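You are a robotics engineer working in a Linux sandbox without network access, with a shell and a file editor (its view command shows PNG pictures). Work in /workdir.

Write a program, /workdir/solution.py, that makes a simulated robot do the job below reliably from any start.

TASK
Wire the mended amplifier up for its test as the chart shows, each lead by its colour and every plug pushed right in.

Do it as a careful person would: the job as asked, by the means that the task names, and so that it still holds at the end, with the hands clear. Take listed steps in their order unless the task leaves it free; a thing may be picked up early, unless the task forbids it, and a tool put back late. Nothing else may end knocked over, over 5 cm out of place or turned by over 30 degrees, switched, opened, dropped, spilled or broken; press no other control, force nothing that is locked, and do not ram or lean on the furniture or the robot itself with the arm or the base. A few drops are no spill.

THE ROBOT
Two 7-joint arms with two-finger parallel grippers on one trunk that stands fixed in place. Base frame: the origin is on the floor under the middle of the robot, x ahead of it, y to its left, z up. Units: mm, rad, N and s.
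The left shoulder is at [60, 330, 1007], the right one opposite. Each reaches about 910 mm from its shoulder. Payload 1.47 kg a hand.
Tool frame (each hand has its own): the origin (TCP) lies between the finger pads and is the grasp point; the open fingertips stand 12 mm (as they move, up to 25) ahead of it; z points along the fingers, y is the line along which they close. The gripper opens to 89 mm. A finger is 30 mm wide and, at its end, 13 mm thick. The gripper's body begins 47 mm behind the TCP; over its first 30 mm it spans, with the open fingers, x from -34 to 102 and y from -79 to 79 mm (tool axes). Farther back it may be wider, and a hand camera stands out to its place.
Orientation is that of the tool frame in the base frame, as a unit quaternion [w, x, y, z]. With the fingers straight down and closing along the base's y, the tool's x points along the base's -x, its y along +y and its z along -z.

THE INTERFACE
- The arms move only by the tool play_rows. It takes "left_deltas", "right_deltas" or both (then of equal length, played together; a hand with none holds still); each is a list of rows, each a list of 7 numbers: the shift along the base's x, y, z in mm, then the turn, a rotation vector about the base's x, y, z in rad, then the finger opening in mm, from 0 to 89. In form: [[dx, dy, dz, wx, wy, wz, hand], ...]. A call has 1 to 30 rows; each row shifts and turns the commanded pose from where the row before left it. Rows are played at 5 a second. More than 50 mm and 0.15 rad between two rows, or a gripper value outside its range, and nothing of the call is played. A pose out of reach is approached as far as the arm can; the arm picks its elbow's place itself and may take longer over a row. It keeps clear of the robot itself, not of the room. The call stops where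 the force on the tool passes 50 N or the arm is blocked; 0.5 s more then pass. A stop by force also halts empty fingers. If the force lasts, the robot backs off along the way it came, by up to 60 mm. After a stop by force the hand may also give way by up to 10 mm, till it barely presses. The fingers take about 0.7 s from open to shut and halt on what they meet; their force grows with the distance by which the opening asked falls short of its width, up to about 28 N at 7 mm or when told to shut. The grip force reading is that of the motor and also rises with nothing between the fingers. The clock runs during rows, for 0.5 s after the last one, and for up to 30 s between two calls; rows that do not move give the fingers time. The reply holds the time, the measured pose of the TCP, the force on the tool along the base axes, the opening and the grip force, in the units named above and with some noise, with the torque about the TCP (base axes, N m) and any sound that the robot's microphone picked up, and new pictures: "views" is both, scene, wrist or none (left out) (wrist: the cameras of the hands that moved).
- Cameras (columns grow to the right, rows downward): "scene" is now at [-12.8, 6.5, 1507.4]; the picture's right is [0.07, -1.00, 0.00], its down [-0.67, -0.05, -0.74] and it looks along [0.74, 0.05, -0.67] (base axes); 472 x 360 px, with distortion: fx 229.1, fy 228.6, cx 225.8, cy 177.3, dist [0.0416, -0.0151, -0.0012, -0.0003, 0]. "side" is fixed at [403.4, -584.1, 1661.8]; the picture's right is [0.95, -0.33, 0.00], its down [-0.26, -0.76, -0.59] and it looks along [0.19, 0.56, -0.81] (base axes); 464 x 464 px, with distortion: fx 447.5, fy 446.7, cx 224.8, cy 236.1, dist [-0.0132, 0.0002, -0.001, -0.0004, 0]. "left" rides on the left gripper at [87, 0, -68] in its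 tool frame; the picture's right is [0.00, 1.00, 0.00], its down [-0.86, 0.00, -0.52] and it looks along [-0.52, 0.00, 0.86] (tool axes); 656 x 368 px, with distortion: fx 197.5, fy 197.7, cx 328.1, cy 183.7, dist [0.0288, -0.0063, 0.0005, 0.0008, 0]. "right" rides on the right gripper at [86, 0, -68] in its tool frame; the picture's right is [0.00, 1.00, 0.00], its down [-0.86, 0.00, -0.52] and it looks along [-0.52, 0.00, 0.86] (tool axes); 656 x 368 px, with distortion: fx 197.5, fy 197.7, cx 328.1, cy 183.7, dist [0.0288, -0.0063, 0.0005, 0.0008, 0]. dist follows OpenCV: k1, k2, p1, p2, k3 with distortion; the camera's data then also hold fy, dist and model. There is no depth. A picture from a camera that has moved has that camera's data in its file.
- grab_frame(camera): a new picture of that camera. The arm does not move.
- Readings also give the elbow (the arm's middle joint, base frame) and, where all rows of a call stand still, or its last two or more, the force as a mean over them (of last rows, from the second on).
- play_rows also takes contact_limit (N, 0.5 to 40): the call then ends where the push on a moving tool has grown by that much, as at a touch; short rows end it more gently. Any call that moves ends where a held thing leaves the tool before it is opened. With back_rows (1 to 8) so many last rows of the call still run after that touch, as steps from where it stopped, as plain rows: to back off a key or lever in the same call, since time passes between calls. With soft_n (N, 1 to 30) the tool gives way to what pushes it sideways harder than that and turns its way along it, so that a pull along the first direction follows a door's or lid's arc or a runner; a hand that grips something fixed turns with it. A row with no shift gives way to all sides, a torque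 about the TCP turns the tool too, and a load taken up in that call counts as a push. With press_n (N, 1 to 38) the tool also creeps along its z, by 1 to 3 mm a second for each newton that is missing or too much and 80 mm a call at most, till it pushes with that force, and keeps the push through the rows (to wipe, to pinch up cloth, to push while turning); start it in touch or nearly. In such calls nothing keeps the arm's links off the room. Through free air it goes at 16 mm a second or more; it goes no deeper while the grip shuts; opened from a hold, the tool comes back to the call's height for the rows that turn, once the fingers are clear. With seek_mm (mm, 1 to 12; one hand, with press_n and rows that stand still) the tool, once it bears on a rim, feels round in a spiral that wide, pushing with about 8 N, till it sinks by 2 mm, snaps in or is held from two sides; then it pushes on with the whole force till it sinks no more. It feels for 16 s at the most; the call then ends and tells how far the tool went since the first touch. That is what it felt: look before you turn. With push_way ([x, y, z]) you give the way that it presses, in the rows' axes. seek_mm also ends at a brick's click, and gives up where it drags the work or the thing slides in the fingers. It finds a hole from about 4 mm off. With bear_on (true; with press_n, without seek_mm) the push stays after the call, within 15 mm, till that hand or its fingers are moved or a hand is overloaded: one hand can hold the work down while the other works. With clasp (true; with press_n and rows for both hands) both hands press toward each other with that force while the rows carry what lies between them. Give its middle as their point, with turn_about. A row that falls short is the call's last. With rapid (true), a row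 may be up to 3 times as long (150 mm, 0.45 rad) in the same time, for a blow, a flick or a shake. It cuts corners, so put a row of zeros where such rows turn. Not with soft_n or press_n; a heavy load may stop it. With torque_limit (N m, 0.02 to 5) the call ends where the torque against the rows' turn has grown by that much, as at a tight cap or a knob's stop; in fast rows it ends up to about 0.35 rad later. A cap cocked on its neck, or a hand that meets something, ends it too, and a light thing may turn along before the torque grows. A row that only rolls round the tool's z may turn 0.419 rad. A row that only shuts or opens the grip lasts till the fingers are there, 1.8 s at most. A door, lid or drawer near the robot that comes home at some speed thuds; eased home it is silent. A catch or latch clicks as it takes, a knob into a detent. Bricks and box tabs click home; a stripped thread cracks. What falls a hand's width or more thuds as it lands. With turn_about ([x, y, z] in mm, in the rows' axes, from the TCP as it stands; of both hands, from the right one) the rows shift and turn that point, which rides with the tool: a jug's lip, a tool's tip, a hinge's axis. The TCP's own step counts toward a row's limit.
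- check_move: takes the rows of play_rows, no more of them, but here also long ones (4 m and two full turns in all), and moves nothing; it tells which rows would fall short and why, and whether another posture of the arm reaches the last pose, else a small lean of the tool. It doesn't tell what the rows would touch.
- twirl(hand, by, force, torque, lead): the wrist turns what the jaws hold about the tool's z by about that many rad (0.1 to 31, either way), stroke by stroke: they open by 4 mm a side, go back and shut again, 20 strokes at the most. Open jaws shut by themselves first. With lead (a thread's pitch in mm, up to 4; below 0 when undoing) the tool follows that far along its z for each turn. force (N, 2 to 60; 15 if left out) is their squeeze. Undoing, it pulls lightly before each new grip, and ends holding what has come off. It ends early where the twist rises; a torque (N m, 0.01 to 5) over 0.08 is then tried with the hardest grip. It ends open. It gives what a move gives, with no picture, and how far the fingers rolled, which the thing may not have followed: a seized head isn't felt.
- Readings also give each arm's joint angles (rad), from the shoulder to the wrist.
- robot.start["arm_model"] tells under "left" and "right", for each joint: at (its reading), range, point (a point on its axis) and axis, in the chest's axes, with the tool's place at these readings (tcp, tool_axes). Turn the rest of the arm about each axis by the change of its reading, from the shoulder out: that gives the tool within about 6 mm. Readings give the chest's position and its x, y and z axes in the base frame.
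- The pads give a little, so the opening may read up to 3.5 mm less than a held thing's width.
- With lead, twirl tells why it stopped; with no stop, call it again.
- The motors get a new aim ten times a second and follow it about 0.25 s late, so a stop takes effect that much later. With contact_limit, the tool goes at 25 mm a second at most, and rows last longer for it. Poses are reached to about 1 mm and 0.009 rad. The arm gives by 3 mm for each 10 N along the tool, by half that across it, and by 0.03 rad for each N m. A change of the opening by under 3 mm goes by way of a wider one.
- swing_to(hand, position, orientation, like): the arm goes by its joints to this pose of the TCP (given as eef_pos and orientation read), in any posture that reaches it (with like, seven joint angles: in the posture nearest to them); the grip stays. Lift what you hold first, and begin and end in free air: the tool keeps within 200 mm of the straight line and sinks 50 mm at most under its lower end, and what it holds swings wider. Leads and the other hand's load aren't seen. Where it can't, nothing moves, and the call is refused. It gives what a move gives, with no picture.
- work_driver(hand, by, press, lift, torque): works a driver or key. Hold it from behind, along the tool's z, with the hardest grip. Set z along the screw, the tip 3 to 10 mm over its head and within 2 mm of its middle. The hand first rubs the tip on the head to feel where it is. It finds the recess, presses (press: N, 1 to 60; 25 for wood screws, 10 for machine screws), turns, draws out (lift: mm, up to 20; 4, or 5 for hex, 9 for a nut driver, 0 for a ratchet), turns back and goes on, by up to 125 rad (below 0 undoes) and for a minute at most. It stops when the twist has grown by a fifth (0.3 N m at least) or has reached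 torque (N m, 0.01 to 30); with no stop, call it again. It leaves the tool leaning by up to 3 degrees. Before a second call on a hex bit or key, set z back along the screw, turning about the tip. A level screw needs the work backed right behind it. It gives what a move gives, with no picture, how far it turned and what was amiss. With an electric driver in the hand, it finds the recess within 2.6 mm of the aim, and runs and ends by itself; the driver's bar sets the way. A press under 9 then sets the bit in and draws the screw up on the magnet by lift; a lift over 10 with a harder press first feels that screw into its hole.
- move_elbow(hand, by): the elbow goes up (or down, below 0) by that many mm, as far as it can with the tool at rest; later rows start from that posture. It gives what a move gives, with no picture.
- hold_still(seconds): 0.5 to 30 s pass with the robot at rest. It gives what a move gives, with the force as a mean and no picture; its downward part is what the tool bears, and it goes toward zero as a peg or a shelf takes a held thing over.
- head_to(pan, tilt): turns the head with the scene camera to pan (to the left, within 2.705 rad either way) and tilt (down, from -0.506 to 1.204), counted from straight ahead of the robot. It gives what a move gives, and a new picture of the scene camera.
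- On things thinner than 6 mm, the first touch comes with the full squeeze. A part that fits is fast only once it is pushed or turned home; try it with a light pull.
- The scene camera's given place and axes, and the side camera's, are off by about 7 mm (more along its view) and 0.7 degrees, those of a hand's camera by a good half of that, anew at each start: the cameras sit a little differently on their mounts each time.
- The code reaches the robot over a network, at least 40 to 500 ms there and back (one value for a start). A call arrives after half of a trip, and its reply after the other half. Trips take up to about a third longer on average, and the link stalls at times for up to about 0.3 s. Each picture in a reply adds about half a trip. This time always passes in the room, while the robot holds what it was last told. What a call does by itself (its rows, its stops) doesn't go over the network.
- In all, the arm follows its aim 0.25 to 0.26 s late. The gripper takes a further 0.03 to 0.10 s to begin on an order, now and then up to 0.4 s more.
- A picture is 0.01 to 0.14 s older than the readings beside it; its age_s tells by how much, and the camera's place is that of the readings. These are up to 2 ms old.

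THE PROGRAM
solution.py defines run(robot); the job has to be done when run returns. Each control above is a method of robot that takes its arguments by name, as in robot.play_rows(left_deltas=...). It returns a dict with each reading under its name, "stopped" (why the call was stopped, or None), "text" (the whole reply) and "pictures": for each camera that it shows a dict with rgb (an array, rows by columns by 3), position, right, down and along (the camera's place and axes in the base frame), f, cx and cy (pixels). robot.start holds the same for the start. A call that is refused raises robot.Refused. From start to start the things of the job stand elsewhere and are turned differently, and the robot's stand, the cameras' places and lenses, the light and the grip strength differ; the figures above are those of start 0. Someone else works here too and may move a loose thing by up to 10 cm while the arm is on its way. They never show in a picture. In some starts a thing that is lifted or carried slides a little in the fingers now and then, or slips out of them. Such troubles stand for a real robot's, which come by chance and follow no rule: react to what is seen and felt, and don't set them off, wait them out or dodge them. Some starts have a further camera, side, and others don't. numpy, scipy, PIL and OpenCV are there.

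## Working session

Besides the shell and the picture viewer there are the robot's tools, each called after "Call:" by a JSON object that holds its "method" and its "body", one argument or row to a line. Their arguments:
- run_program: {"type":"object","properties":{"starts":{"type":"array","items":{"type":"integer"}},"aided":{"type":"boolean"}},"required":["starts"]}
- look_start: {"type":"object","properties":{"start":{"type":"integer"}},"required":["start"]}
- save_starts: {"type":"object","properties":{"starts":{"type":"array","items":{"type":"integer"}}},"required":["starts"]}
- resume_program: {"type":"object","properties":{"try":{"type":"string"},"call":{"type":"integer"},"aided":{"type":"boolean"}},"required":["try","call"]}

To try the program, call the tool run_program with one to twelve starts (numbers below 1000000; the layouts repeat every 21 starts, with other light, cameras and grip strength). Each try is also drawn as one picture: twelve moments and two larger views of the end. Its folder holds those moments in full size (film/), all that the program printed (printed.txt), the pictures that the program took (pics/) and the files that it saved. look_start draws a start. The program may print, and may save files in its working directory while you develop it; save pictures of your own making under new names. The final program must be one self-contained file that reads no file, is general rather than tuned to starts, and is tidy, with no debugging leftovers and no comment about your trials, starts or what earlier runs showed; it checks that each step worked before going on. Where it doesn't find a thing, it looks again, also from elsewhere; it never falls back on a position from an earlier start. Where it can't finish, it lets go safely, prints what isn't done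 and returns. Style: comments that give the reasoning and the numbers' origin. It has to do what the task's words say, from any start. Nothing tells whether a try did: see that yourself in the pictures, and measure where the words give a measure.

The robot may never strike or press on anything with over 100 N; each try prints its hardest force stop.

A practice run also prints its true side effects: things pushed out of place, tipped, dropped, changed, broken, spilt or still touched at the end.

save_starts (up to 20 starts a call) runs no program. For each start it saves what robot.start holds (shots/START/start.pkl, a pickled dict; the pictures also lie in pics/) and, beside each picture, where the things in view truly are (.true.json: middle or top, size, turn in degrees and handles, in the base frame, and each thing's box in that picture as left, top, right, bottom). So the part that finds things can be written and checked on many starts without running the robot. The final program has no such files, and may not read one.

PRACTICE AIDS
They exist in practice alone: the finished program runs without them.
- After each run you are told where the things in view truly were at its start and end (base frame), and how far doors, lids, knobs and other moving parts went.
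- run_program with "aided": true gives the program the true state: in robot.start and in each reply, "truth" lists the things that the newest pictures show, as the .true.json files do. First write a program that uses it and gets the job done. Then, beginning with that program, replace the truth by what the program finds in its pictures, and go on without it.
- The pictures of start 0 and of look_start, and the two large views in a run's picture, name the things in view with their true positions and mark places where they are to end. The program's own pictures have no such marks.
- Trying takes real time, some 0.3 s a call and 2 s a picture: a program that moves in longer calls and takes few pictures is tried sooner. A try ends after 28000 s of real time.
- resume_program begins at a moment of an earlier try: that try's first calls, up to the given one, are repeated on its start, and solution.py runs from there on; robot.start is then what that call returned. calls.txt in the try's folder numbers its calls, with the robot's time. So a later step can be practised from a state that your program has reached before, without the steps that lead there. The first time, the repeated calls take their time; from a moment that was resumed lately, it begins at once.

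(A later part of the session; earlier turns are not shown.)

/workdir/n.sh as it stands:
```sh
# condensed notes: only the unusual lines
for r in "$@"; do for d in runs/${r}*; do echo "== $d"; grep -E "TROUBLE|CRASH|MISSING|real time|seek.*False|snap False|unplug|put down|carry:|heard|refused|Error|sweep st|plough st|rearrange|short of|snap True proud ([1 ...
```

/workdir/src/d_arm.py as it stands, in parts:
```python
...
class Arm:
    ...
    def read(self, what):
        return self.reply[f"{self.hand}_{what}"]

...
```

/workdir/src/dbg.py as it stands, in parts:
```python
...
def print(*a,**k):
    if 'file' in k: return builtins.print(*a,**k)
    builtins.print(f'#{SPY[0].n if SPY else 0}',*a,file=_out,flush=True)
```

View /workdir/v/a.png

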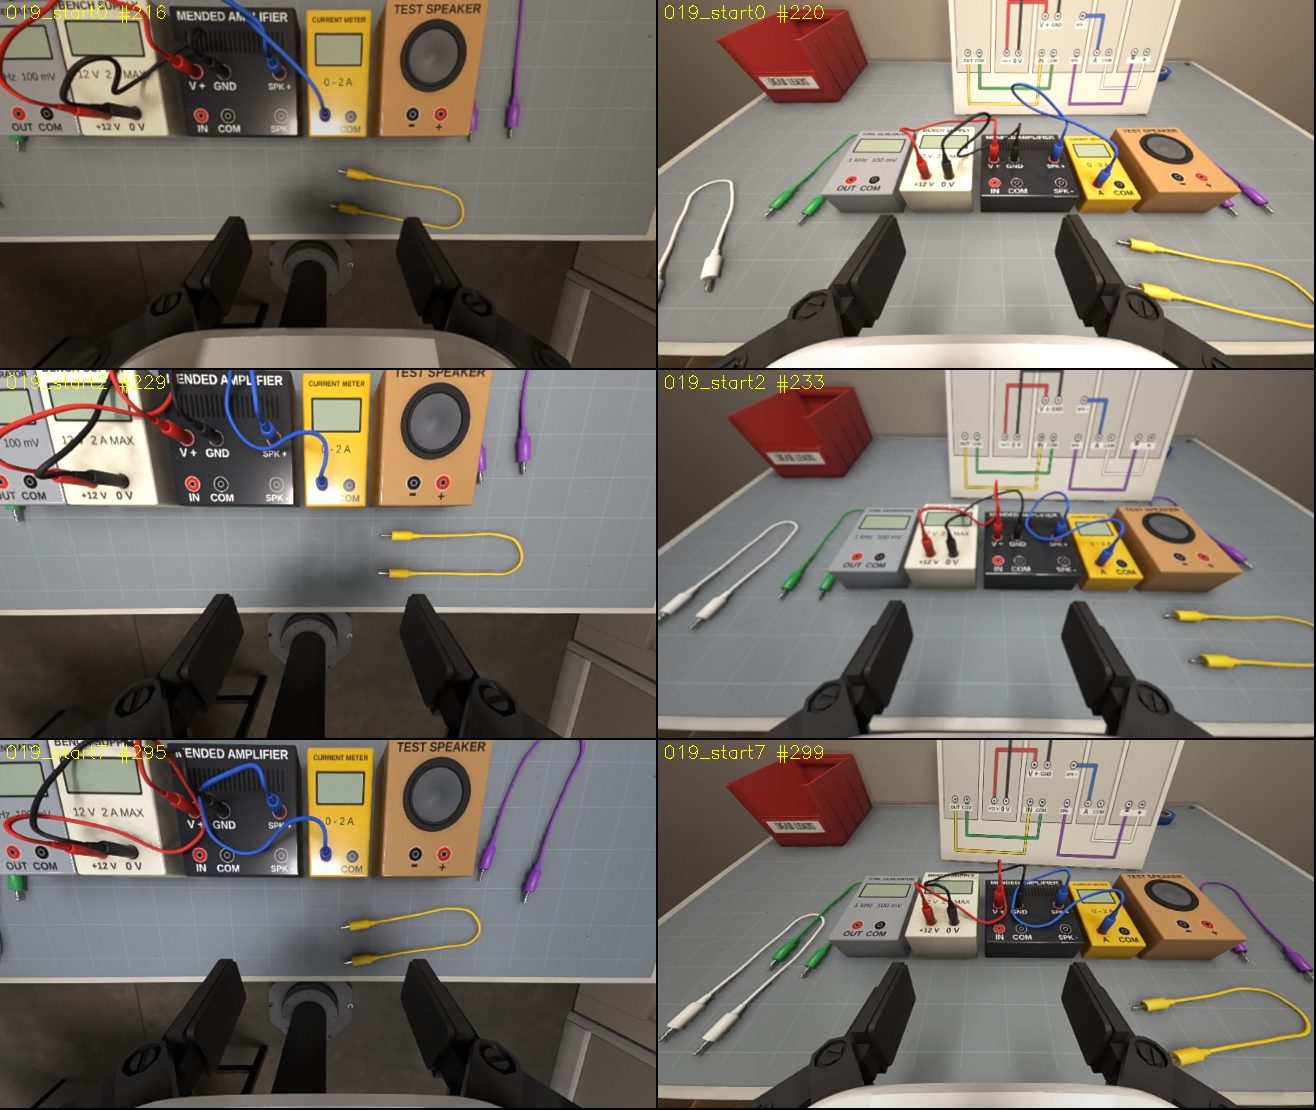

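```bash
cd /workdir && grep -E "trail at|throw|takes" runs/019_start7/notes.txt | cut -c1-120; echo; grep -vE "gauge|entry|push:" runs/019_start6/notes.txt | sed 's/ \+/ /g' | cut -c1-150 | sed -n 10,100p
```

```text
#21    left takes (535,-4,747.9 y82 d0 s0.97) cost 6 flip 0 lean None
#30    trail at [-143.  -65.    0.]
#57    left takes (585,-37,747.9 y-126 d0 s0.97) cost -26 flip 0 lean None
#66    throw back from [-83.8 -42.8  24.9] by [ 145.  -128.2    0. ]
#89    right takes (568,-366,747.9 y170 d0 s0.92) cost 130 flip 0 lean None
#96    trail at [-143.  -95.    0.]
#142    left takes (590,-61,747.9 y-128 d0 s0.95) cost 424 flip 0 lean -12
#160    left takes (560,-48,747.9 y-142 d0 s0.89) cost -36 flip 0 lean None
#169    throw back from [-103.7  -52.2   26.7] by [ 145.  -158.2    0. ]
#181    left takes (541,-84,747.9 y-167 d0 s0.94) cost -38 flip 0 lean None
#190    throw back from [-120.2  -93.5   25.5] by [ 145.  -158.2    0. ]
#213    right takes (559,135,747.9 y-56 d0 s0.96) cost 19 flip 0 lean None
#222    trail at [-143.  125.    0.]
#250    left takes (581,104,747.9 y126 d0 s0.97) cost 412 flip 0 lean -12
#266    right takes (560,69,747.9 y144 d0 s0.97) cost -28 flip 0 lean None
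#275    throw back from [-105.9   57.8   25.6] by [145.  128.2   0. ]

#19 black [(684,-469,747.5 y161 d0 s0.92), (701,-419,747.5 y161 d0 s0.92)]
#21 black look [ 15. -477.6] [(684,-469,747.5 y161 d0 s0.91), (702,-421,747.5 y162 d0 s0.90)]
#21 right takes (684,-469,747.5 y161 d0 s0.91) cost 70 flip 0 lean None
#25 measured (684,-469,747.4 y162 d1 s0.86) low -0.2
#28 take: short 0.4 past 5.1 width 11.5 shoulder [-19.5 -0. 24.7] angle 8.1
#28 trail at [-143. 125. 0.]
#51 AFTER amplifier GND
#55 black look [-108. 90.] [(574,82,747.5 y118 d0 s0.91)]
#55 left takes (574,82,747.5 y118 d0 s0.91) cost -16 flip 0 lean None
#59 measured (574,81,747.6 y118 d-1 s0.80) low -0.1
#61 take: short 5.0 past 0.5 width 22.0 shoulder [-18.8 0. 29.3] angle 8.1
#63 TROUBLE black lead: the fingers did not close on one plug
#67 black look [-95.7 72.9] [(574,82,747.5 y118 d0 s0.91)]
#67 left takes (574,82,747.5 y118 d0 s0.91) cost 276 flip 0 lean None
#71 measured (574,81,748.0 y118 d-1 s0.78) low 0.4
#73 take: short 5.2 past 0.3 width 22.0 shoulder [-18. -0. 29.3] angle 8.0
#75 TROUBLE black lead: the fingers did not close on one plug
#79 black look [-95.5 72.8] [(574,82,747.5 y118 d0 s0.91)]
#79 rearrange 579.2619249237149 1315.1130300060859 [(599,383,744.0 y165 d0 s1.00), 0]
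#79 left takes (574,82,747.5 y118 d0 s0.91) cost 579 flip 0 lean None
#83 measured (574,81,747.8 y118 d1 s0.76) low 0.1
#85 take: short 3.8 past 1.7 width 22.0 shoulder [-19.9 0. 28.2] angle 8.0
#87 TROUBLE black lead: the fingers did not close on one plug
#91 black look [-95.5 72.5] [(574,82,747.5 y118 d0 s0.91)]
#91 rearrange 879.3616930110397 965.253695341047 [(586,57,744.0 y-62 d0 s1.00), 0]
#91 left takes (574,82,747.5 y118 d0 s0.91) cost 879 flip 0 lean None
#95 measured (574,81,747.6 y118 d-0 s0.78) low 0.1
#97 take: short 4.0 past 1.5 width 22.0 shoulder [-18.7 -0. 28.2] angle 8.0
#99 TROUBLE black lead: the fingers did not close on one plug
#103 black look [-95.5 72.5] [(574,82,747.5 y118 d0 s0.91)]
#103 rearrange 1171.8416200566264 1046.039030409062 [(586,58,744.0 y-64 d0 s1.00), 0]
#107 put down 19 [-103.6 -23.2 130. ] 14
#110 ['heard: thud']
#117 black look [-77.7 10.8] [(534,53,747.5 y133 d0 s0.89)]
#117 left takes (534,53,747.5 y133 d0 s0.89) cost 277 flip 0 lean None
#121 measured (534,52,748.4 y133 d1 s0.72) low 0.6
#123 take: short 11.4 past -5.9 width 22.0 shoulder [-18.2 0. 35.7] angle 8.2
#125 TROUBLE black lead: the fingers did not close on one plug
#129 black look [-135.4 43.9] [(534,52,747.5 y133 d0 s0.86)]
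#129 rearrange 578.7875170813385 inf []
#129 left takes (534,52,747.5 y133 d0 s0.86) cost 579 flip 0 lean None
#133 measured (535,52,748.3 y134 d-0 s0.68) low 0.8
#135 take: short 11.6 past -6.1 width 22.0 shoulder [-17.4 -0. 35.7] angle 8.1
#137 TROUBLE black lead: the fingers did not close on one plug
#141 black look [-134.9 43.4] [(535,52,747.5 y132 d0 s0.87)]
#141 rearrange 882.0366872590419 inf []
#141 left takes (535,52,747.5 y132 d0 s0.87) cost 882 flip 0 lean None
#145 measured (534,52,748.6 y134 d3 s0.77) low 0.4
#147 take: short 11.7 past -6.2 width 22.0 shoulder [-19. -0. 36.] angle 7.9
#149 TROUBLE black lead: the fingers did not close on one plug
#153 black look [-134.5 42.7] [(534,52,747.5 y134 d0 s0.89)]
#153 rearrange 1151.8586198832138 inf []
#153 left takes (534,52,747.5 y134 d0 s0.89) cost 1152 flip 0 lean None
#157 measured (534,52,748.1 y134 d0 s0.75) low 0.7
#159 take: short 11.6 past -6.1 width 22.0 shoulder [-18. -0. 35.9] angle 8.2
#161 TROUBLE black lead: the fingers did not close on one plug
#165 black look [-135.4 43.2] [(534,52,747.5 y132 d0 s0.88)]
#165 rearrange 1476.2775610489482 inf []
#165 unplug amplifier GND
#171 ['heard: pop']
#172 put down 34 [-102.3 85.9 130. ] 152
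#182 black look [-122.5 95.9] [(529,51,747.5 y104 d0 s0.93), (560,90,747.5 y-178 d0 s0.91)]
#182 left takes (560,90,747.5 y-178 d0 s0.91) cost 58 flip 0 lean None
#186 measured (560,90,748.0 y-178 d0 s0.90) low 0.5
#189 take: short 0.7 past 4.8 width 11.7 shoulder [-19.9 0. 25.2] angle 8.1
#189 trail at [-143. 125. 0.]
#212 AFTER amplifier GND
#216 black look [-108. 90.] [(533,47,747.5 y123 d0 s0.92)]
#216 left takes (533,47,747.5 y123 d0 s0.92) cost 298 flip 0 lean None
#220 measured (533,47,747.6 y123 d2 s0.75) low -0.5
#222 take: short 11.6 past -6.1 width 22.0 shoulder [-18.7 0. 35.9] angle 8.1
#224 TROUBLE black lead: the fingers did not close on one plug
#228 black look [-136.2 38.2] [(533,48,747.5 y122 d0 s0.92)]
#228 rearrange 609.9741260734822 1058.7071588674585 [(544,30,744.0 y121 d0 s1.00), 0]
#228 left takes (533,48,747.5 y122 d0 s0.92) cost 610 flip 0 lean None
#232 measured (533,48,747.9 y123 d5 s0.73) low -0.7
#234 take: short 11.4 past -4.7 width 22.0 shoulder [-20.2 0. 32.9] angle 7.9
#236 TROUBLE black lead: the fingers did not close on one plug
#240 red look [-55.2 32. ] [(615,41,747.5 y97 d0 s0.97), (556,44,747.5 y95 d0 s0.96), (562,-22,747.5 y92 d0 s0.69)]
#240 left takes (556,44,747.5 y95 d0 s0.96) cost 256 flip 0 lean None
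#244 measured (556,46,748.0 y95 d-1 s0.97) low 0.5
#246 take: short 9.9 past -4.4 width 22.0 shoulder [-18.4 0. 34.2] angle 8.1
#248 TROUBLE red lead: the fingers did not close on one plug
#252 red look [-54.2 31.8] [(615,41,747.5 y97 d0 s0.97), (556,44,747.5 y95 d0 s0.96)]
#252 rearrange 556.4458340667978 575.3789861588946 [(562,-43,744.0 y-89 d0 s1.00), 0]
#252 left takes (556,44,747.5 y95 d0 s0.96) cost 556 flip 0 lean None
#256 measured (556,46,748.2 y95 d-1 s0.97) low 0.5
#258 take: short 9.7 past -4.2 width 22.0 shoulder [-19.8 -0. 34.2] angle 8.1
#260 TROUBLE red lead: the fingers did not close on one plug
#264 red look [-54.2 31.9] [(615,41,747.5 y97 d0 s0.97), (556,44,747.5 y95 d0 s0.96)]
#264 rearrange 855.6458340667978 673.7974309348679 [(563,-47,744.0 y93 d0 s1.00), 0]
```

```bash
cd /workdir && ls shots | tr '\n' ' '; python3 - <<'E'
import re,glob
seen=set()
for f in sorted(glob.glob('runs/0*/notes.txt')+glob.glob('runs/009*/printed.txt')):
    s=int(re.search(r'start(\d+)',f)[1])%21
    t=open(f).read()
    m=re.search(r'bench \[\s*([\d.]+)\s+([\d.-]+)',t)
    if not m or s in seen: continue
    ox,oy=float(m[1]),float(m[2]); out=[]
    for c in 'red blue yellow black green white purple'.split():
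        l=re.search(r'\s'+c+r' \[(.*)\]',t)
        if not l: continue
        ps=re.findall(r'\((-?\d+),(-?\d+),[\d.]+ y(-?\d+)',l[1])[:2]
        out.append(c[:3]+' '+'/'.join(f"{int(x)-ox:.0f},{int(y)-oy:.0f},{a}" for x,y,a in ps[:1]))
    if out: seen.add(s); print(s,round(oy),' | '.join(out))
E
```

```text
0 1 10 11 12 13 14 15 16 17 18 19 2 3 4 5 6 7 8 9 2 10 red  | blu  | yel  | bla  | gre  | whi  | pur 
0 9 red  | blu  | yel  | bla  | gre  | whi  | pur 
1 9 red  | blu 
9 9 red  | blu  | yel  | bla  | gre  | whi  | pur 
10 10 red -73,9,86 | blu -127,216,-68 | yel -134,-155,78 | bla -44,-387,-158 | gre 10,366,176 | whi 17,465,145 | pur -13,-300,173
11 10 red -141,14,85 | blu -56,110,-106 | yel -92,-178,67 | bla  | gre 11,362,158 | whi -87,420,-162 | pur 85,-338,-173
12 60 red -59,-10,98 | blu -60,188,-71 | yel -146,-174,94 | bla -102,-352,-154 | gre 26,352,179 | whi -31,461,-147 | pur -8,-324,178
13 10 red -87,54,111 | blu -81,173,-89 | yel -101,-149,60 | bla 16,-416,171 | gre 86,312,165 | whi 1,424,-171 | pur 19,-311,178
14 11 red -81,56,119 | blu -72,193,-73 | yel -79,-179,78 | bla -79,-394,-164 | gre 32,373,-175 | whi -18,419,-159 | pur 67,-351,-165
16 9 red -68,64,90 | blu -67,239,-64 | yel -63,-144,101 | bla -53,-397,-147 | gre 51,373,176 | whi -90,432,-145 | pur -3,-298,-170
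17 10 red -77,-39,93 | blu -100,145,-103 | yel -91,-195,60 | bla -51,-405,165 | gre 1,350,179 | whi 23,464,-176 | pur 0,-350,160
18 9 red -78,33,77 | blu -53,174,-110 | yel -112,-208,73 | bla -104,-378,-170 | gre 4,368,-167 | whi -70,471,-163 | pur 29,-348,173
3 59 red -66,24,126 | blu -97,141,-76 | yel -132,-135,57 | bla -5,-439,-156 | gre -12,345,-170 | whi -72,445,159 | pur -33,-332,166
5 9 red -76,23,102 | blu -82,209,-75 | yel -77,-200,56 | bla -123,-419,166 | gre 80,308,168 | whi -121,402,-174 | pur 31,-346,-172
7 10 red -136,-13,82 | blu -110,125,-57 | yel -84,-143,100 | bla -104,-376,169 | gre -14,353,170 | whi -100,410,167 | pur -4,-354,171
8 9 red -106,-41,88 | blu -74,221,-100 | yel -112,-120,86 | bla -52,-413,175 | gre 76,324,-152 | whi 0,464,-159 | pur 114,-363,-153
4 110 red -89,55,75 | blu -89,189,-92 | yel -141,-6,87 | bla -5,-392,159 | gre 35,349,-174 | whi 10,498,-146 | pur 66,-358,-169
6 9 red -56,32,94 | blu -136,175,-74 | yel -102,-179,85 | bla 14,-478,161 | gre 110,316,-151 | whi -98,384,163 | pur 4,-336,-141
```

```bash
cd /workdir && for r in 0 2; do grep -E "trail at|throw|takes|AFTER" runs/019_start$r/notes.txt | cut -c1-100; echo; done; cat t19.py; grep -vE "gauge|entry|push:" runs/018_start113/notes.txt | sed 's/ \+/ /g' | cut -c1-150 | tail -22; cat e9.py | head -60
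```

```text
#23    left takes (558,60,747.4 y98 d0 s0.97) cost 10 flip 0 lean None
#30    trail at [-143.  -65.    0.]
#53    AFTER amplifier V+
#57    left takes (584,-29,747.4 y-118 d0 s0.97) cost -22 flip 0 lean None
#66    throw back from [-82.6 -30.4  27. ] by [ 145.  -128.2    0. ]
#84    AFTER supply +12 V
#88    right takes (695,-434,747.4 y-175 d0 s0.92) cost 49 flip 0 lean None
#95    trail at [-143.  125.    0.]
#118    AFTER amplifier GND
#124    left takes (574,80,747.4 y116 d0 s0.91) cost -38 flip 0 lean None
#131    throw back from [-92.2  63.3  27.2] by [145.  188.2   0. ]
#150    AFTER supply 0 V
#154    left takes (543,210,747.4 y-116 d0 s0.97) cost 24 flip 0 lean None
#161    trail at [-143.  125.    0.]
#185    AFTER amplifier SPK+
#189    right takes (577,108,747.4 y122 d0 s0.97) cost 8 flip 0 lean None
#198    throw back from [-90.7  95.5  25.4] by [145.  128.2   0. ]
#216    AFTER meter A

#21    right takes (653,-468,747.4 y144 d0 s0.93) cost 120 flip 0 lean None
#28    trail at [-143.  225.    0.]
#54    AFTER amplifier GND
#58    left takes (556,191,747.4 y125 d0 s0.92) cost 74 flip 0 lean None
#65    throw back from [-108.9  177.8   28.7] by [145.  188.2   0. ]
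#84    AFTER supply 0 V
#88    left takes (548,16,747.4 y77 d0 s0.97) cost -6 flip 0 lean None
#95    trail at [-143. -125.    0.]
#118    AFTER amplifier V+
#122    left takes (576,-84,747.4 y-119 d0 s0.97) cost -46 flip 0 lean None
#131    throw back from [-90.9 -89.6  25. ] by [ 145.  -128.2    0. ]
#149    AFTER supply +12 V
#153    left takes (550,133,747.4 y-95 d0 s0.97) cost 24 flip 0 lean None
#160    trail at [-143.  125.    0.]
#182    AFTER amplifier SPK+
#186    left takes (580,106,747.4 y123 d0 s0.97) cost 412 flip 0 lean -12
#202    right takes (557,96,747.4 y133 d0 s0.97) cost -29 flip 0 lean None
#211    throw back from [-109.2   82.7   25.6] by [145.  128.2   0. ]
#229    AFTER meter A

from off import *
# both plugs of a colour, bench-local, per call
run,col,a,b=sys.argv[1],sys.argv[2],int(sys.argv[3]),int(sys.argv[4])
L=pickle.load(open(f'runs/{run}/log.pkl','rb')); o0=pickle.load(open(f'runs/{run}/bench.pkl','rb'))['origin']
np.set_printoptions(precision=0,suppress=True)
for n in range(a,b+1):
    name,k,o=L[n]
    if name!='play_rows': continue
    h='left' if 'left_deltas' in k else 'right'; p=np.array(o[h+'_eef_pos'])
    T=sorted([t for t in o.get('truth',[]) if t['name']==col+' plug'],key=lambda t:np.linalg.norm(np.array(t['centre'])-p))
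    print(n,h[0],p-o0,'F',np.array(o[h+'_force']),*[f"{np.array(t['centre'])-o0} t{t['tilt']}" for t in T],(o['stopped'] or '')[:70])
#2 plug [-43.6 66.7 6.8]
#7 width 12.1 [-49.9 65.3 27.3]
#10 120 True [-130. 120. 70.] [0.47, -0.17, -0.07] [array([45.4, 45.7, 47.8]), array([-123.6, 119.7, 48.8])]
#12 170 True [-130. 170. 70.] [0.72, -0.68, -0.03] [array([45.4, 45.7, 47.8]), array([-123.6, 169.7, 48.8])]
#14 210 True [-130. 210. 70.] [-0.04, -0.37, 0.09] [array([45.4, 45.7, 47.8]), array([-123.6, 209.7, 49.8])]
#16 240 True [-130. 240. 70.] [-0.06, -0.28, -0.15] [array([45.4, 45.7, 47.8]), array([-123.6, 239.7, 48.8])]
#18 270 True [-130. 270. 70.] [0.25, -0.39, -0.02] [array([45.4, 45.7, 47.8]), array([-123.6, 268.7, 49.8])]
#20 300 True [-130. 300. 70.] [0.26, -0.53, 0.12] [array([45.4, 45.7, 47.8]), array([-124.7, 300.7, 48.8])]
#27 [array([-109.6, 190.7, 6.8]), array([45.4, 45.7, 47.8])]
#27 real time 60
def run(robot):
    robot=Spy(robot); job=Job(robot); b=job.bench
    b.origin=vec(671,110,742)
    def show(tag,arm):
        q=np.array(arm.read('joint angles')); p,R=arm.pose
        print(tag,q,'wrist',b.local(p+R@[-76*np.cos(q[6]),-76*np.sin(q[6]),-247]),'elbow',np.array(arm.read('elbow')),'tcp',b.local(p))
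    try:
        job.hold=Hold.squarely(8,0)
        arm=job.use('left'); job.park(arm)
        for name,spot,hand in (('amplifier SPK+',125,'left'),('amplifier V+',215,'left'),('amplifier GND',185,'left'),('amplifier V+',-65,'left'),('amplifier SPK+',125,'right')):
            arm=job.use(hand); arm.grip=12.0
            job.travel(arm,vec(530,309 if hand=='left' else 100,900),-91,8)
            side=np.sign(spot-LAYOUT[name][1]); above=vec(-185,spot,0)
            arm.go((b.place((-140,spot+70,260)),180,-15),(b.place((STRIP,spot+70,HANG)),None,-40),(b.place(above+HANG*UP),None,None),step=25)
            arm.go((b.place(above+(0,0,HANG-50)),None,None),(b.place(above+(0,-side*90,240)),None,None),step=25)
            arm.go((b.place((-160,LAYOUT[name][1]-side*20,150)),None,-82),step=25)
            arm.go((b.place((-150,spot-side*220,125)),None,None),(b.place((-150,spot-side*260,125)),None,None),step=25)
            arm.go(job.over(name,-95,0,45),step=25); show(name,arm)
            for _ in range(4):
                q=arm.read('joint angles')
                if abs(q[6])>1.5: break
                arm.reply=robot.move_elbow(hand=hand,by=-60); arm.aim_here(); show('  lowered',arm)
            arm.go(job.over(name,-95,0,20),job.over(name,0,0,20),step=10,rest=10); show('  at socket',arm)
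            arm.shift(30*UP+vec(-150,0,0),step=25)
            job.park(arm)
    except Exception:
        import traceback; print('CRASH',traceback.format_exc())
    finally:
        robot.save()
```

```bash
cd /workdir && grep -E "^#(169|170|171|172|173|174|175|176|177|190|191|192|193) " runs/019_start7/calls.log | cut -c1-420; grep -E "^#17[0-9]" runs/019_start7/notes.txt
```

```text
#169 play_ t=399.2 l n=2 p=[567. -42.3 769.2] F=[-0.7 -0.6 0.7] w=12.1 q=[ 0.4 0.8 0.3 1.4 -0.1 0.9 1.3]
#170 play_ t=402.9 l n=14 p=[ 710.4 -132.3 961.8] F=[-0.4 0.2 -0.1] w=12.1 q=[ 0.7 1.2 0.2 0.3 -0.5 1.2 0.8] >> ['left hand out of reach, approached as far as the arm can: row 14 (row 14: the arm is stretched; short by 9.0 mm and 0.017 rad)']
#171 play_ cont=6 t=409.9 l n=30 p=[570.4 -86.8 961.1] F=[-0.1 -0.2 0.3] w=12.1 q=[ 0.6 0.4 0.1 1.7 -0.6 0.8 1.1]
#172 play_ cont=6 t=411.8 l n=6 p=[541.3 -77.2 961.3] F=[ 0.2 0.7 -0.6] w=12.1 q=[ 0.7 0.3 0.1 1.8 -0.6 0.8 1.2]
#173 play_ t=414.0 l n=6 p=[541.8 -77.2 961.5] F=[-0.6 0.1 -1.5] w=12.1 q=[ 0.5 0.6 0.2 1.2 -0. 1.4 1.2]
#174 play_ cont=4 t=420.7 l n=30 p=[542.1 -77.5 840.5] F=[ 0.6 -0.1 -0.6] w=12.1 q=[ 0.5 0.7 0.2 1.4 -0. 1.1 1.2]
#175 play_ cont=4 t=425.5 l n=20 p=[542.7 -77.3 769.1] F=[ 0. 0. -0.1] w=12.1 q=[ 0.5 0.8 0.2 1.4 -0. 1. 1.2] >> ["stopped in row 20 (left hand): contact's line, as far along as t"]
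#176 play_ t=426.9 l n=2 p=[542.7 -77.3 769. ] F=[0. 0.6 0.8] w=22.0 q=[ 0.5 0.8 0.2 1.4 -0. 1. 1.2]
#177 play_ t=428.5 l n=4 p=[541.9 -76.8 837. ] F=[-0.1 0.1 0.5] w=22.0 q=[ 0.5 0.7 0.2 1.4 -0. 1.1 1.2]
#190 play_ t=455.8 l n=2 p=[550.6 -83.2 769.1] F=[-0.1 -0.5 3. ] w=11.5 q=[ 0.5 0.9 0.3 1.3 -0.1 1.1 1. ]
#191 play_ t=459.5 l n=14 p=[ 714.2 -131.2 961. ] F=[ 0. 0.5 -0.2] w=11.5 q=[ 0.7 1.1 0. 0.5 -0.4 1.1 0.8]
#192 play_ t=464.0 l n=18 p=[630.5 113.8 872.8] F=[ 0. 0. -0.4] w=11.5 q=[-0.6 0.6 0.9 2.2 -0.1 -0.1 -0.6]
#193 play_ t=466.3 l n=8 p=[600. 114.8 881.3] F=[ 0.1 -0.1 0. ] w=11.5 q=[ 0.1 1. 0.7 2.2 0.5 -1.6 -0.5]
#170    carry: None 12.1
#170 TROUBLE black lead: the plug was not carried to its place
#170    put down 56 [-123.2  -85.9  219.4] -149
```

```bash
cd /workdir && grep -vE "gauge|entry|push:" runs/016_start113/notes.txt | sed 's/ \+/ /g' | cut -c1-150 | sed -n 10,50p; echo; W=150 bash n.sh 016_start109 016_start114 | head -70
```

```text
#21 red look [-105.2 -40.6] [(564,-31,747.7 y87 d0 s0.89), (616,-35,747.7 y87 d0 s0.84)]
#21 left takes (564,-31,747.7 y87 d0 s0.89) cost -2 flip 0 lean None
#27 measured (564,-31,748.3 y87 d-0 s0.88) low 0.6
#30 take: short 0.2 past 5.3 width 11.4 shoulder [-20.3 -0. 24.5] angle 7.9
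#30 trail at [-143. 155. 0.]
#54 AFTER amplifier V+
#58 red look [-108. 120.] [(637,79,747.7 y-180 d0 s0.71)]
#60 red look [-90. 200.] []
#62 red look [-90. -0.] [(637,81,747.7 y-174 d0 s0.68)]
#64 red look [ 0. 420.] []
#68 red look [ -90. -200.] []
#70 red look [ -0. -420.] []
#70 rearrange inf inf [(684,80,744.2 y-175 d0 s1.00), 0]
#70 unplug amplifier V+
#78 ['heard: pop']
#79 put down 26 [-71.3 31.1 130. ] -173
#88 red look [-92.8 26.8] [(590,36,747.7 y178 d0 s0.80)]
#88 left takes (590,36,747.7 y178 d0 s0.80) cost 23 flip 0 lean None
#92 measured (591,36,751.7 y178 d15 s0.80) low -0.4
#95 take: short -0.2 past 9.8 width 11.6 shoulder [-20.1 0. 19.1] angle 15.6
#95 trail at [-143. 155. 0.]
#118 AFTER amplifier V+
#122 red look [-108. 120.] [(631,55,747.7 y-160 d0 s0.67)]
#124 red look [-90. 200.] [(630,49,747.7 y-175 d0 s0.68)]
#126 red look [-90. -0.] [(629,62,747.7 y-140 d0 s0.87)]
#126 rearrange inf inf []
#126 unplug amplifier V+
#132 ['heard: pop']
#133 put down 26 [-71.3 31.1 130. ] -173
#142 red look [-94. 27.] [(591,36,747.7 y177 d0 s0.80), (632,85,747.7 y179 d0 s0.68)]
#144 red look [-90. -0.] [(591,36,747.7 y179 d0 s0.82)]
#144 left takes (591,36,747.7 y179 d0 s0.82) cost 19 flip 0 lean None
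#148 measured (592,36,753.0 y179 d18 s0.78) low -0.2
#151 take: short -1.3 past 10.8 width 12.0 shoulder [-18.3 0. 18.6] angle 17.7
#151 trail at [-143. 155. 0.]
#166 seek: [0. 0.7 3.9] False
#173 ['heard: pop']
#186 ['heard: pop']
#202 AFTER amplifier V+
#206 red look [-108. 120.] [(627,93,747.7 y-163 d0 s0.75)]
#208 red look [-90. 200.] [(625,86,747.7 y179 d0 s0.77)]

== runs/016_start109
#110 seek: [3.6 0. 4.9] False
#340 right takes (735,-248,747.5 y-170 d0 s0.97) cost 412 flip 0 lean -12
#347 put down 21 [ -40.1 -360. 90. ] 180
#418 left takes (681,606,747.5 y-145 d0 s0.96) cost 412 flip 0 lean -12
#425 put down 22 [ 10. 389.8 90. ] -84
#451 TROUBLE white lead: the plug is not where it was seen
#669 TROUBLE white lead: the fingers did not close on one plug
#689 TROUBLE white lead: the plug is not where it was seen
#749 push: snap False proud 8.9 F 8.6 w 11.7 [-2.1 2. 12.1] 7.7 [-3.3 1.4 17.2] 6.2 [-3.7 2.3 19.5] 5.1
#755 TROUBLE white lead: the pin did not meet the case
#755 put down 30 [-121.4 -148.2 130. ] -168
#1037 rearrange 646.7804543578761 2212.545244916846 [(577,-462,744.0 y-179 d0 s1.00), 0]
#1063 rearrange 644.0832443913147 2312.0704797429494 [(576,-462,744.0 y-179 d0 s1.00), 0]
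#1298 seek: [ 5.8 0.1 11.3] False
#1302 push: snap False proud 10.9 F 3.8 w 11.7 [-10.8 5.3 20.3] 10.6 [-5.7 3.1 17.5] 10.5 [-5. 1.6 17.9] 10.5
#1309 sweep stopped [-16.7 -24. 1. ] [-0.4, 1.2, 0.3]
#1318 push: snap True proud 1.5 F 0.4 w 11.6 [-2.5 2.8 10.3] 2.9* [-2.4 1.1 12.5] 1.4* [-5.2 1.7 17. ] 1.4*
#1322 ['heard: pop']
#1342 right takes (588,-137,747.5 y-120 d0 s0.97) cost 424 flip 0 lean -24
#1349 put down 8 [-110.9 -240.9 130. ] -134
#1394 MISSING []
#1394 real time 3837
== runs/016_start114
#185 left takes (583,126,747.4 y125 d0 s0.90) cost 412 flip 0 lean -12
#192 put down 6 [-110.8 120.5 130. ] 146
#292 right takes (771,-349,747.4 y-150 d0 s0.97) cost 412 flip 0 lean -12
#299 put down 23 [ 10.4 -419.7 90. ] -146
#486 push: snap False proud 1.9 F 1.9 w 11.7 [-1.8 -0.1 15.5] 3.0 [-0.9 -0.7 18.4] 1.8
#498 seek: [-0.8 1.2 3.4] False
#502 push: snap False proud 2.5 F 1.3 w 11.7 [-4.1 0.4 14.2] 3.0 [-1.3 -0.2 17.4] 2.5 [-1.7 1. 20.1] 2.2
#533 MISSING []
#533 real time 1537
```

```bash
cd /workdir && grep -vE "gauge|entry" runs/016_start109/notes.txt | sed 's/ \+/ /g' | cut -c1-130 | awk -F'[# ]' '$2>=410 && $2<=790' | head -120
```

```text
#414 AFTER speaker -
#418 white look [ 10.5 497.1] [(681,606,747.5 y-145 d0 s0.96), (710,562,747.5 y-145 d0 s0.96), (506,545,747.5 y90 d0 s0.73), (506,
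#418 left takes (681,606,747.5 y-145 d0 s0.96) cost 412 flip 0 lean -12
#422 measured (682,606,750.3 y-145 d-4 s0.93) low 2.1
#425 take: short 0.1 past 8.2 width 11.5 shoulder [-19.5 -0. 14.8] angle -15.5
#425 put down 22 [ 10. 389.8 90. ] -84
#435 white look [ 12.6 374.6] [(506,407,747.5 y-88 d0 s0.70), (675,529,747.5 y-124 d0 s0.69)]
#437 white look [ 0. 420.] [(674,526,747.5 y-124 d0 s0.76), (506,441,747.5 y-88 d0 s0.66)]
#439 white look [-90. 200.] [(678,535,747.5 y-126 d0 s0.71), (683,502,747.5 y-88 d0 s0.69)]
#441 white look [-90. 0.] []
#445 white look [ -90. -200.] []
#447 white look [ -0. -420.] [(504,-388,747.5 y-90 d0 s0.73), (504,-286,747.5 y-90 d0 s0.73), (503,-358,747.5 y-90 d0 s0.71)]
#447 right takes (504,-388,747.5 y-90 d0 s0.73) cost 45 flip 0 lean None
#451 measured (506,-388,759.3 y-91 d27 s0.15) low 2.0
#451 TROUBLE white lead: the plug is not where it was seen
#455 white look [ 12.6 374.6] [(673,527,747.5 y-124 d0 s0.74)]
#457 white look [ 0. 420.] [(674,526,747.5 y-124 d0 s0.77), (505,442,747.5 y-88 d0 s0.66)]
#459 white look [-90. 200.] [(678,533,747.5 y-123 d0 s0.69), (683,502,747.5 y-88 d0 s0.69)]
#461 white look [-90. 0.] []
#465 white look [ -90. -200.] []
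#467 white look [ -0. -420.] [(504,-391,747.5 y-90 d0 s0.74), (504,-270,747.5 y-90 d0 s0.73), (503,-363,747.5 y-90 d0 s0.72)]
#467 right takes (504,-270,747.5 y-90 d0 s0.73) cost 47 flip 0 lean None
#471 measured (504,-268,750.6 y-82 d-11 s0.17) low 1.0
#471 TROUBLE white lead: the plug is not where it was seen
#475 white look [ 12.6 374.6] [(506,539,747.5 y91 d0 s0.75), (675,529,747.5 y-124 d0 s0.69)]
#477 white look [ 0. 420.] [(675,529,747.5 y-125 d0 s0.73), (506,443,747.5 y-89 d0 s0.68)]
#479 white look [-90. 200.] [(679,535,747.5 y-126 d0 s0.70), (683,502,747.5 y-88 d0 s0.69)]
#481 white look [-90. 0.] []
#485 white look [ -90. -200.] []
#487 white look [ -0. -420.] [(504,-380,747.5 y-90 d0 s0.73), (503,-358,747.5 y-90 d0 s0.72)]
#487 right takes (503,-358,747.5 y-90 d0 s0.72) cost 48 flip 0 lean None
#491 measured (509,-361,770.6 y-92 d25 s0.33) low 14.2
#491 TROUBLE white lead: the plug is not where it was seen
#495 white look [ 12.6 374.6] [(673,527,747.5 y-124 d0 s0.74), (506,407,747.5 y-89 d0 s0.71)]
#497 white look [ 0. 420.] [(674,526,747.5 y-124 d0 s0.76), (505,441,747.5 y-89 d0 s0.68)]
#499 white look [-90. 200.] [(678,535,747.5 y-126 d0 s0.72), (683,502,747.5 y-88 d0 s0.70)]
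#501 white look [-90. 0.] []
#505 white look [ -90. -200.] []
#507 white look [ -0. -420.] [(505,-311,747.5 y-90 d0 s0.74), (504,-374,747.5 y90 d0 s0.72), (505,-333,747.5 y-90 d0 s0.72), (505,
#507 right takes (505,-311,747.5 y-90 d0 s0.74) cost 44 flip 0 lean None
#511 measured (505,-310,753.8 y-78 d-18 s0.15) low 2.9
#511 TROUBLE white lead: the plug is not where it was seen
#515 white look [ 12.6 374.6] [(673,527,747.5 y-124 d0 s0.74), (506,409,747.5 y-89 d0 s0.70)]
#517 white look [ 0. 420.] [(674,526,747.5 y-124 d0 s0.76), (506,442,747.5 y-89 d0 s0.68)]
#519 white look [-90. 200.] [(683,502,747.5 y-87 d0 s0.70), (679,536,747.5 y-126 d0 s0.69)]
#521 white look [-90. 0.] []
#525 white look [ -90. -200.] []
#527 white look [ -0. -420.] [(505,-321,747.5 y-90 d0 s0.71), (505,-376,747.5 y91 d0 s0.71), (504,-345,747.5 y90 d0 s0.70)]
#527 left takes (506,409,747.5 y-89 d0 s0.70) cost 65 flip 0 lean None
#533 measured (511,409,775.4 y-94 d26 s0.37) low 18.5
#533 TROUBLE white lead: the plug is not where it was seen
#537 white look [ 12.6 374.6] [(505,548,747.5 y91 d0 s0.75), (673,527,747.5 y-124 d0 s0.72), (506,396,747.5 y-88 d0 s0.66)]
#539 white look [ 0. 420.] [(675,529,747.5 y-125 d0 s0.74), (506,443,747.5 y-89 d0 s0.71)]
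#541 white look [-90. 200.] [(678,535,747.5 y-126 d0 s0.71), (683,502,747.5 y-87 d0 s0.70)]
#543 white look [-90. 0.] []
#547 white look [ -90. -200.] []
#549 white look [ -0. -420.] [(504,-376,747.5 y-89 d0 s0.74), (504,-394,747.5 y-90 d0 s0.73), (504,-355,747.5 y90 d0 s0.72), (505,
#549 left takes (505,548,747.5 y91 d0 s0.75) cost 51 flip 0 lean None
#555 measured (503,551,749.6 y105 d41 s0.43) low -13.5
#555 TROUBLE white lead: the plug is not where it was seen
#559 white look [ 12.6 374.6] [(505,225,747.5 y-89 d0 s0.70), (675,529,747.5 y-124 d0 s0.68), (680,498,747.5 y98 d0 s0.66)]
#561 white look [ 0. 420.] [(673,526,747.5 y-124 d0 s0.75)]
#563 white look [-90. 200.] [(678,533,747.5 y-123 d0 s0.71), (683,502,747.5 y-87 d0 s0.70)]
#565 white look [-90. 0.] []
#569 white look [ -90. -200.] []
#571 white look [ -0. -420.] [(504,-375,747.5 y90 d0 s0.73), (504,-277,747.5 y-90 d0 s0.73), (505,-353,747.5 y91 d0 s0.69), (504,-
#571 left takes (505,225,747.5 y-89 d0 s0.70) cost 65 flip 0 lean None
#577 measured (505,227,753.6 y-76 d-21 s0.19) low 2.2
#577 TROUBLE white lead: the plug is not where it was seen
#581 white look [ 12.6 374.6] [(506,548,747.5 y90 d0 s0.73), (675,529,747.5 y-124 d0 s0.69)]
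#583 white look [ 0. 420.] [(674,527,747.5 y-123 d0 s0.75), (505,563,747.5 y91 d0 s0.73), (506,443,747.5 y-89 d0 s0.68)]
#585 white look [-90. 200.] [(683,502,747.5 y-88 d0 s0.70), (678,533,747.5 y-123 d0 s0.69)]
#587 white look [-90. 0.] []
#591 white look [ -90. -200.] []
#593 white look [ -0. -420.] [(505,-353,747.5 y-90 d0 s0.72), (504,-391,747.5 y-89 d0 s0.71), (504,-295,747.5 y-90 d0 s0.70), (505
#593 left takes (506,443,747.5 y-89 d0 s0.68) cost 71 flip 0 lean None
#599 measured (511,443,773.4 y-94 d29 s0.39) low 15.2
#599 TROUBLE white lead: the plug is not where it was seen
#603 white look [ 12.6 374.6] [(674,527,747.5 y-124 d0 s0.74), (506,397,747.5 y-89 d0 s0.72)]
#605 white look [ 0. 420.] [(674,526,747.5 y-124 d0 s0.77), (505,571,747.5 y91 d0 s0.74), (506,439,747.5 y-89 d0 s0.67)]
#607 white look [-90. 200.] [(678,535,747.5 y-126 d0 s0.72), (683,502,747.5 y-87 d0 s0.69)]
#609 white look [-90. 0.] []
#613 white look [ -90. -200.] []
#615 white look [ -0. -420.] [(504,-395,747.5 y-90 d0 s0.73), (505,-353,747.5 y-90 d0 s0.72), (505,-332,747.5 y91 d0 s0.69)]
#615 left takes (505,571,747.5 y91 d0 s0.74) cost 53 flip 0 lean None
#621 measured (503,572,750.1 y109 d49 s0.45) low -15.7
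#621 TROUBLE white lead: the plug is not where it was seen
#625 white look [ 12.6 374.6] [(506,545,747.5 y-89 d0 s0.72), (675,529,747.5 y-124 d0 s0.68)]
#627 white look [ 0. 420.] [(675,529,747.5 y-126 d0 s0.73), (506,452,747.5 y-89 d0 s0.73), (681,497,747.5 y98 d0 s0.65)]
#629 white look [-90. 200.] [(678,534,747.5 y-126 d0 s0.72), (683,502,747.5 y-88 d0 s0.70)]
#631 white look [-90. 0.] []
#635 white look [ -90. -200.] []
#637 white look [ -0. -420.] [(504,-356,747.5 y91 d0 s0.73), (504,-269,747.5 y-89 d0 s0.72), (504,-329,747.5 y-90 d0 s0.72), (505,
#637 left takes (683,502,747.5 y-88 d0 s0.70) cost 114 flip 0 lean None
#643 measured (682,497,753.0 y-78 d23 s0.53) low -2.7
#643 TROUBLE white lead: the plug is not where it was seen
#647 white look [ 12.6 374.6] [(505,536,747.5 y91 d0 s0.76), (674,529,747.5 y-124 d0 s0.68)]
#649 white look [ 0. 420.] [(506,449,747.5 y-88 d0 s0.73), (675,529,747.5 y-125 d0 s0.73)]
#651 white look [-90. 200.] [(683,502,747.5 y-88 d0 s0.70), (678,533,747.5 y-123 d0 s0.69)]
#653 white look [-90. 0.] []
#657 white look [ -90. -200.] []
#659 white look [ -0. -420.] [(505,-376,747.5 y90 d0 s0.73), (505,-264,747.5 y-90 d0 s0.71), (505,-322,747.5 y-89 d0 s0.71), (505,
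#659 left takes (675,529,747.5 y-125 d0 s0.73) cost 306 flip 0 lean None
#665 measured (676,530,750.3 y-124 d-3 s0.68) low 2.1
#667 take: short 10.5 past -2.2 width 22.0 shoulder [-6.3 -0. 30.7] angle 8.4
#669 TROUBLE white lead: the fingers did not close on one plug
#673 white look [ 12.6 374.6] [(684,498,747.5 y-87 d0 s0.74), (505,231,747.5 y-90 d0 s0.73), (673,526,747.5 y-122 d0 s0.70), (507,
#675 white look [ 0. 420.] [(683,496,747.5 y91 d0 s0.77), (673,526,747.5 y-121 d0 s0.72)]
#677 white look [-90. 200.] [(685,501,747.5 y-89 d0 s0.79), (674,529,747.5 y-123 d0 s0.78)]
#679 white look [-90. 0.] []
#683 white look [ -90. -200.] []
#685 white look [ -0. -420.] [(504,-388,747.5 y-89 d0 s0.73), (505,-352,747.5 y-90 d0 s0.72), (505,-295,747.5 y-89 d0 s0.70), (505
#685 right takes (504,-388,747.5 y-89 d0 s0.73) cost 345 flip 0 lean None
#689 measured (510,-393,772.7 y-91 d24 s0.33) low 16.7
#689 TROUBLE white lead: the plug is not where it was seen
#693 white look [ 12.6 374.6] [(683,497,747.5 y92 d0 s0.75), (672,526,747.5 y-122 d0 s0.70)]
#695 white look [ 0. 420.] [(683,496,747.5 y92 d0 s0.80), (673,526,747.5 y-121 d0 s0.68), (505,443,747.5 y-89 d0 s0.68)]
#697 white look [-90. 200.] [(685,501,747.5 y-89 d0 s0.79), (673,527,747.5 y-123 d0 s0.76)]
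#699 white look [-90. 0.] []
#703 white look [ -90. -200.] []
```

```bash
cd /workdir && cat runs/016_start109/notes.txt | sed 's/ \+/ /g' | cut -c1-170 | awk -F'[# ]' '$2>=705 && $2<=800' | grep -v "look.*\[\]" | head -40; echo ...; cat runs/016_start109/notes.txt | sed 's/ \+/ /g' | cut -c1-170 | awk -F'[# ]' '$2>=1255' | grep -v "look.*\[\]" | head -50
```

```text
#705 white look [ -0. -420.] [(505,-272,747.5 y-90 d0 s0.72), (505,-307,747.5 y-90 d0 s0.72), (505,-339,747.5 y-90 d0 s0.71), (505,-370,747.5 y-90 d0 s0.70), (504,-396,74
#705 right takes (505,-272,747.5 y-90 d0 s0.72) cost 349 flip 0 lean None
#709 measured (510,-272,770.5 y-92 d25 s0.32) low 14.0
#709 TROUBLE white lead: the plug is not where it was seen
#717 check: bare [] popped False
#721 white look [ 12.6 374.6] [(683,498,747.5 y91 d0 s0.75), (672,526,747.5 y-121 d0 s0.69)]
#723 white look [ 0. 420.] [(683,496,747.5 y91 d0 s0.80), (673,526,747.5 y-121 d0 s0.71), (506,453,747.5 y-88 d0 s0.70)]
#723 left takes (683,496,747.5 y91 d0 s0.80) cost 146 flip 0 lean None
#727 measured (683,497,752.1 y94 d14 s0.72) low 1.0
#730 take: short 0.2 past 9.0 width 11.9 shoulder [-19.8 0. 19.6] angle 14.0
#730 trail at [-143. -295. 0.]
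#741 gauge 1.5 F [-0.7 -0.6 2.1]
#745 entry: off [-0.5 0.2 3.3] left 11.7 F [-1. -0.8 2.2]
#749 push: snap False proud 8.9 F 8.6 w 11.7 [-2.1 2. 12.1] 7.7 [-3.3 1.4 17.2] 6.2 [-3.7 2.3 19.5] 5.1
#755 TROUBLE white lead: the pin did not meet the case
#755 put down 30 [-121.4 -148.2 130. ] -168
#765 white look [-145. -152.2] [(530,-35,747.5 y-169 d0 s0.69)]
#767 white look [ -90. -200.] [(525,-35,747.5 y16 d0 s0.75)]
#771 white look [-90. 0.] [(524,-39,747.5 y3 d0 s0.67)]
#775 white look [ -0. -420.] [(515,-33,747.5 y-157 d0 s0.77), (504,-340,747.5 y91 d0 s0.72), (504,-371,747.5 y90 d0 s0.72), (505,-307,747.5 y-90 d0 s0.71), (505,-394,747.
#781 white look [ 0. 420.] [(505,442,747.5 y-89 d0 s0.69)]
#781 right takes (504,-340,747.5 y91 d0 s0.72) cost 47 flip 0 lean None
#787 measured (502,-335,750.0 y112 d54 s0.45) low -17.5
#787 TROUBLE white lead: the plug is not where it was seen
#791 white look [-145. -152.2] [(530,-35,747.5 y-169 d0 s0.70)]
#793 white look [ -90. -200.] [(524,-35,747.5 y16 d0 s0.74)]
#797 white look [-90. 0.] [(526,-39,747.5 y1 d0 s0.69)]
...
#1255 measured (510,447,772.6 y-93 d29 s0.37) low 14.4
#1255 TROUBLE white lead: the plug is not where it was seen
#1259 white look [-145. -152.2] [(526,-36,747.5 y11 d0 s0.72)]
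#1261 white look [ -90. -200.] [(524,-35,747.5 y16 d0 s0.74)]
#1265 white look [-90. 0.] [(526,-39,747.5 y1 d0 s0.67)]
#1269 white look [ -0. -420.] [(504,-373,747.5 y91 d0 s0.76), (515,-33,747.5 y-159 d0 s0.73), (504,-355,747.5 y90 d0 s0.73), (504,-394,747.5 y-89 d0 s0.66)]
#1275 left takes (524,-35,747.5 y16 d0 s0.74) cost 84 flip 0 lean None
#1279 measured (529,-35,750.7 y14 d-5 s0.71) low 2.1
#1282 take: short 0.2 past 8.5 width 11.7 shoulder [-6.7 -0. 20. ] angle 8.0
#1282 trail at [-143. -295. 0.]
#1293 gauge -1.5 F [-0.3 0.2 -0.1]
#1297 entry: off [ 0.2 -0. 3.1] left 14.9 F [ 0.5 -0.7 0.3]
#1298 seek: [ 5.8 0.1 11.3] False
#1302 push: snap False proud 10.9 F 3.8 w 11.7 [-10.8 5.3 20.3] 10.6 [-5.7 3.1 17.5] 10.5 [-5. 1.6 17.9] 10.5
#1308 gauge -1.1 F [ 0.1 -1.2 0.2]
#1309 sweep stopped [-16.7 -24. 1. ] [-0.4, 1.2, 0.3]
#1314 entry: off [ 1.3 -1. 3.8] left 8.2 F [ 2.5 -0.8 -0.1]
#1318 push: snap True proud 1.5 F 0.4 w 11.6 [-2.5 2.8 10.3] 2.9* [-2.4 1.1 12.5] 1.4* [-5.2 1.7 17. ] 1.4*
#1322 ['heard: pop']
#1324 gauge 2.1 F [ 0.1 -0.3 1.6]
#1329 entry: off [-1.2 -0.7 3. ] left 14.8 F [-0.8 -0.6 0.8]
#1330 seek: [-1.8 0.1 0.1] True
#1333 push: snap True proud -0.1 F 2.9 w 11.4 [-5.2 3.8 11.2] 0.1* [-5.8 2.1 15.7] -0.0*
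#1338 AFTER meter COM
#1342 white look [-108. -260.] [(588,-137,747.5 y-120 d0 s0.97)]
#1342 right takes (588,-137,747.5 y-120 d0 s0.97) cost 424 flip 0 lean -24
#1346 measured (589,-136,751.9 y-119 d5 s0.91) low 3.3
#1349 take: short 0.3 past 9.7 width 12.3 shoulder [-19.3 0. 13.9] angle -19.1
#1349 put down 8 [-110.9 -240.9 130. ] -134
#1358 white look [-119.8 -251.5] [(554,-133,747.5 y-116 d0 s0.96)]
#1358 right takes (554,-133,747.5 y-116 d0 s0.96) cost -37 flip 0 lean None
#1362 measured (555,-132,749.3 y-116 d-2 s0.93) low 1.3
#1365 take: short 0.4 past 5.1 width 11.2 shoulder [-19.4 0. 24.4] angle 7.6
#1365 throw back from [-111. -234.9 27.2]
#1370 gauge 1.1 F [0.7 1. 0.6]
#1374 entry: off [0.4 0. 3. ] left 6.9 F [-1.3 -0.7 3.3]
#1377 push: snap True proud 0.2 F 1.1 w 11.2 [-4.7 -2.1 11.7] 0.1* [-4.6 -2.1 14.4] 0.1*
#1382 AFTER speaker +
#1390 check: bare [] popped False
#1394 MISSING []
#1394 real time 3837
```

```bash
cd /workdir && ls runs/019_start7 runs/019_start7/pics | head -40; du -sh runs/016_start109 runs/019_start7; head -5 runs/019_start7/calls.txt; cat mk.sh; df -h /workdir | tail -1; cat runs/019_start7/pics/$(ls runs/019_start7/pics | grep json | sed -n 3p) | head -c 600
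```

```text
runs/019_start7:
bench.pkl
calls.log
calls.txt
film.png
log.pkl
notes.txt
printed.txt
solution.py
1.3M	runs/016_start109
35M	runs/019_start7
1 3.8 s swing_to
2 5.9 s play_rows
3 6.2 s grab_frame
4 13.2 s play_rows
5 13.4 s grab_frame
#!/bin/bash
cat "$@" > /workdir/solution.py
/dev/vda        252G  2.0G   80G   3% /ls: cannot access 'runs/019_start7/pics': No such file or directory
ls: cannot access 'runs/019_start7/pics': No such file or directory
cat: runs/019_start7/pics/: No such file or directory
```

```bash
cd /workdir && ls pics | head; ls runs/012_start0 runs/002_start0 | head -30; sed -n 40,80p off.py; cp -r src src_019
```

```text
runs/002_start0:
calls.txt
film.png
log.pkl
printed.txt
solution.py

runs/012_start0:
bench.pkl
calls.log
calls.txt
film.png
notes.txt
printed.txt
solution.py
            h=k['camera']; w,x,y,z=prev[h+'_orientation']
            v=g['View'](o['pictures'][h],h,(np.array(prev[h+'_eef_pos']),Ro.from_quat([x,y,z,w]).as_matrix()),prev[h+'_grip_width'])
            out[n]=(v,o.get('truth',[]))
    f=f'/workdir/runs/{run}/bench.pkl'
    if os.path.exists(f): b.__dict__.update(pickle.load(open(f,'rb')))
    else:
        for v,_ in list(out.values())[:nsurvey]:
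            if b.origin is None: b.recognise(v)
            b.sight(v,14); b.adjust()
        b.sightings=[]; pickle.dump(b.__dict__,open(f,'wb'))
    for v,_ in out.values(): v.mount(b.mounts[v.hand])
    return b,out
```

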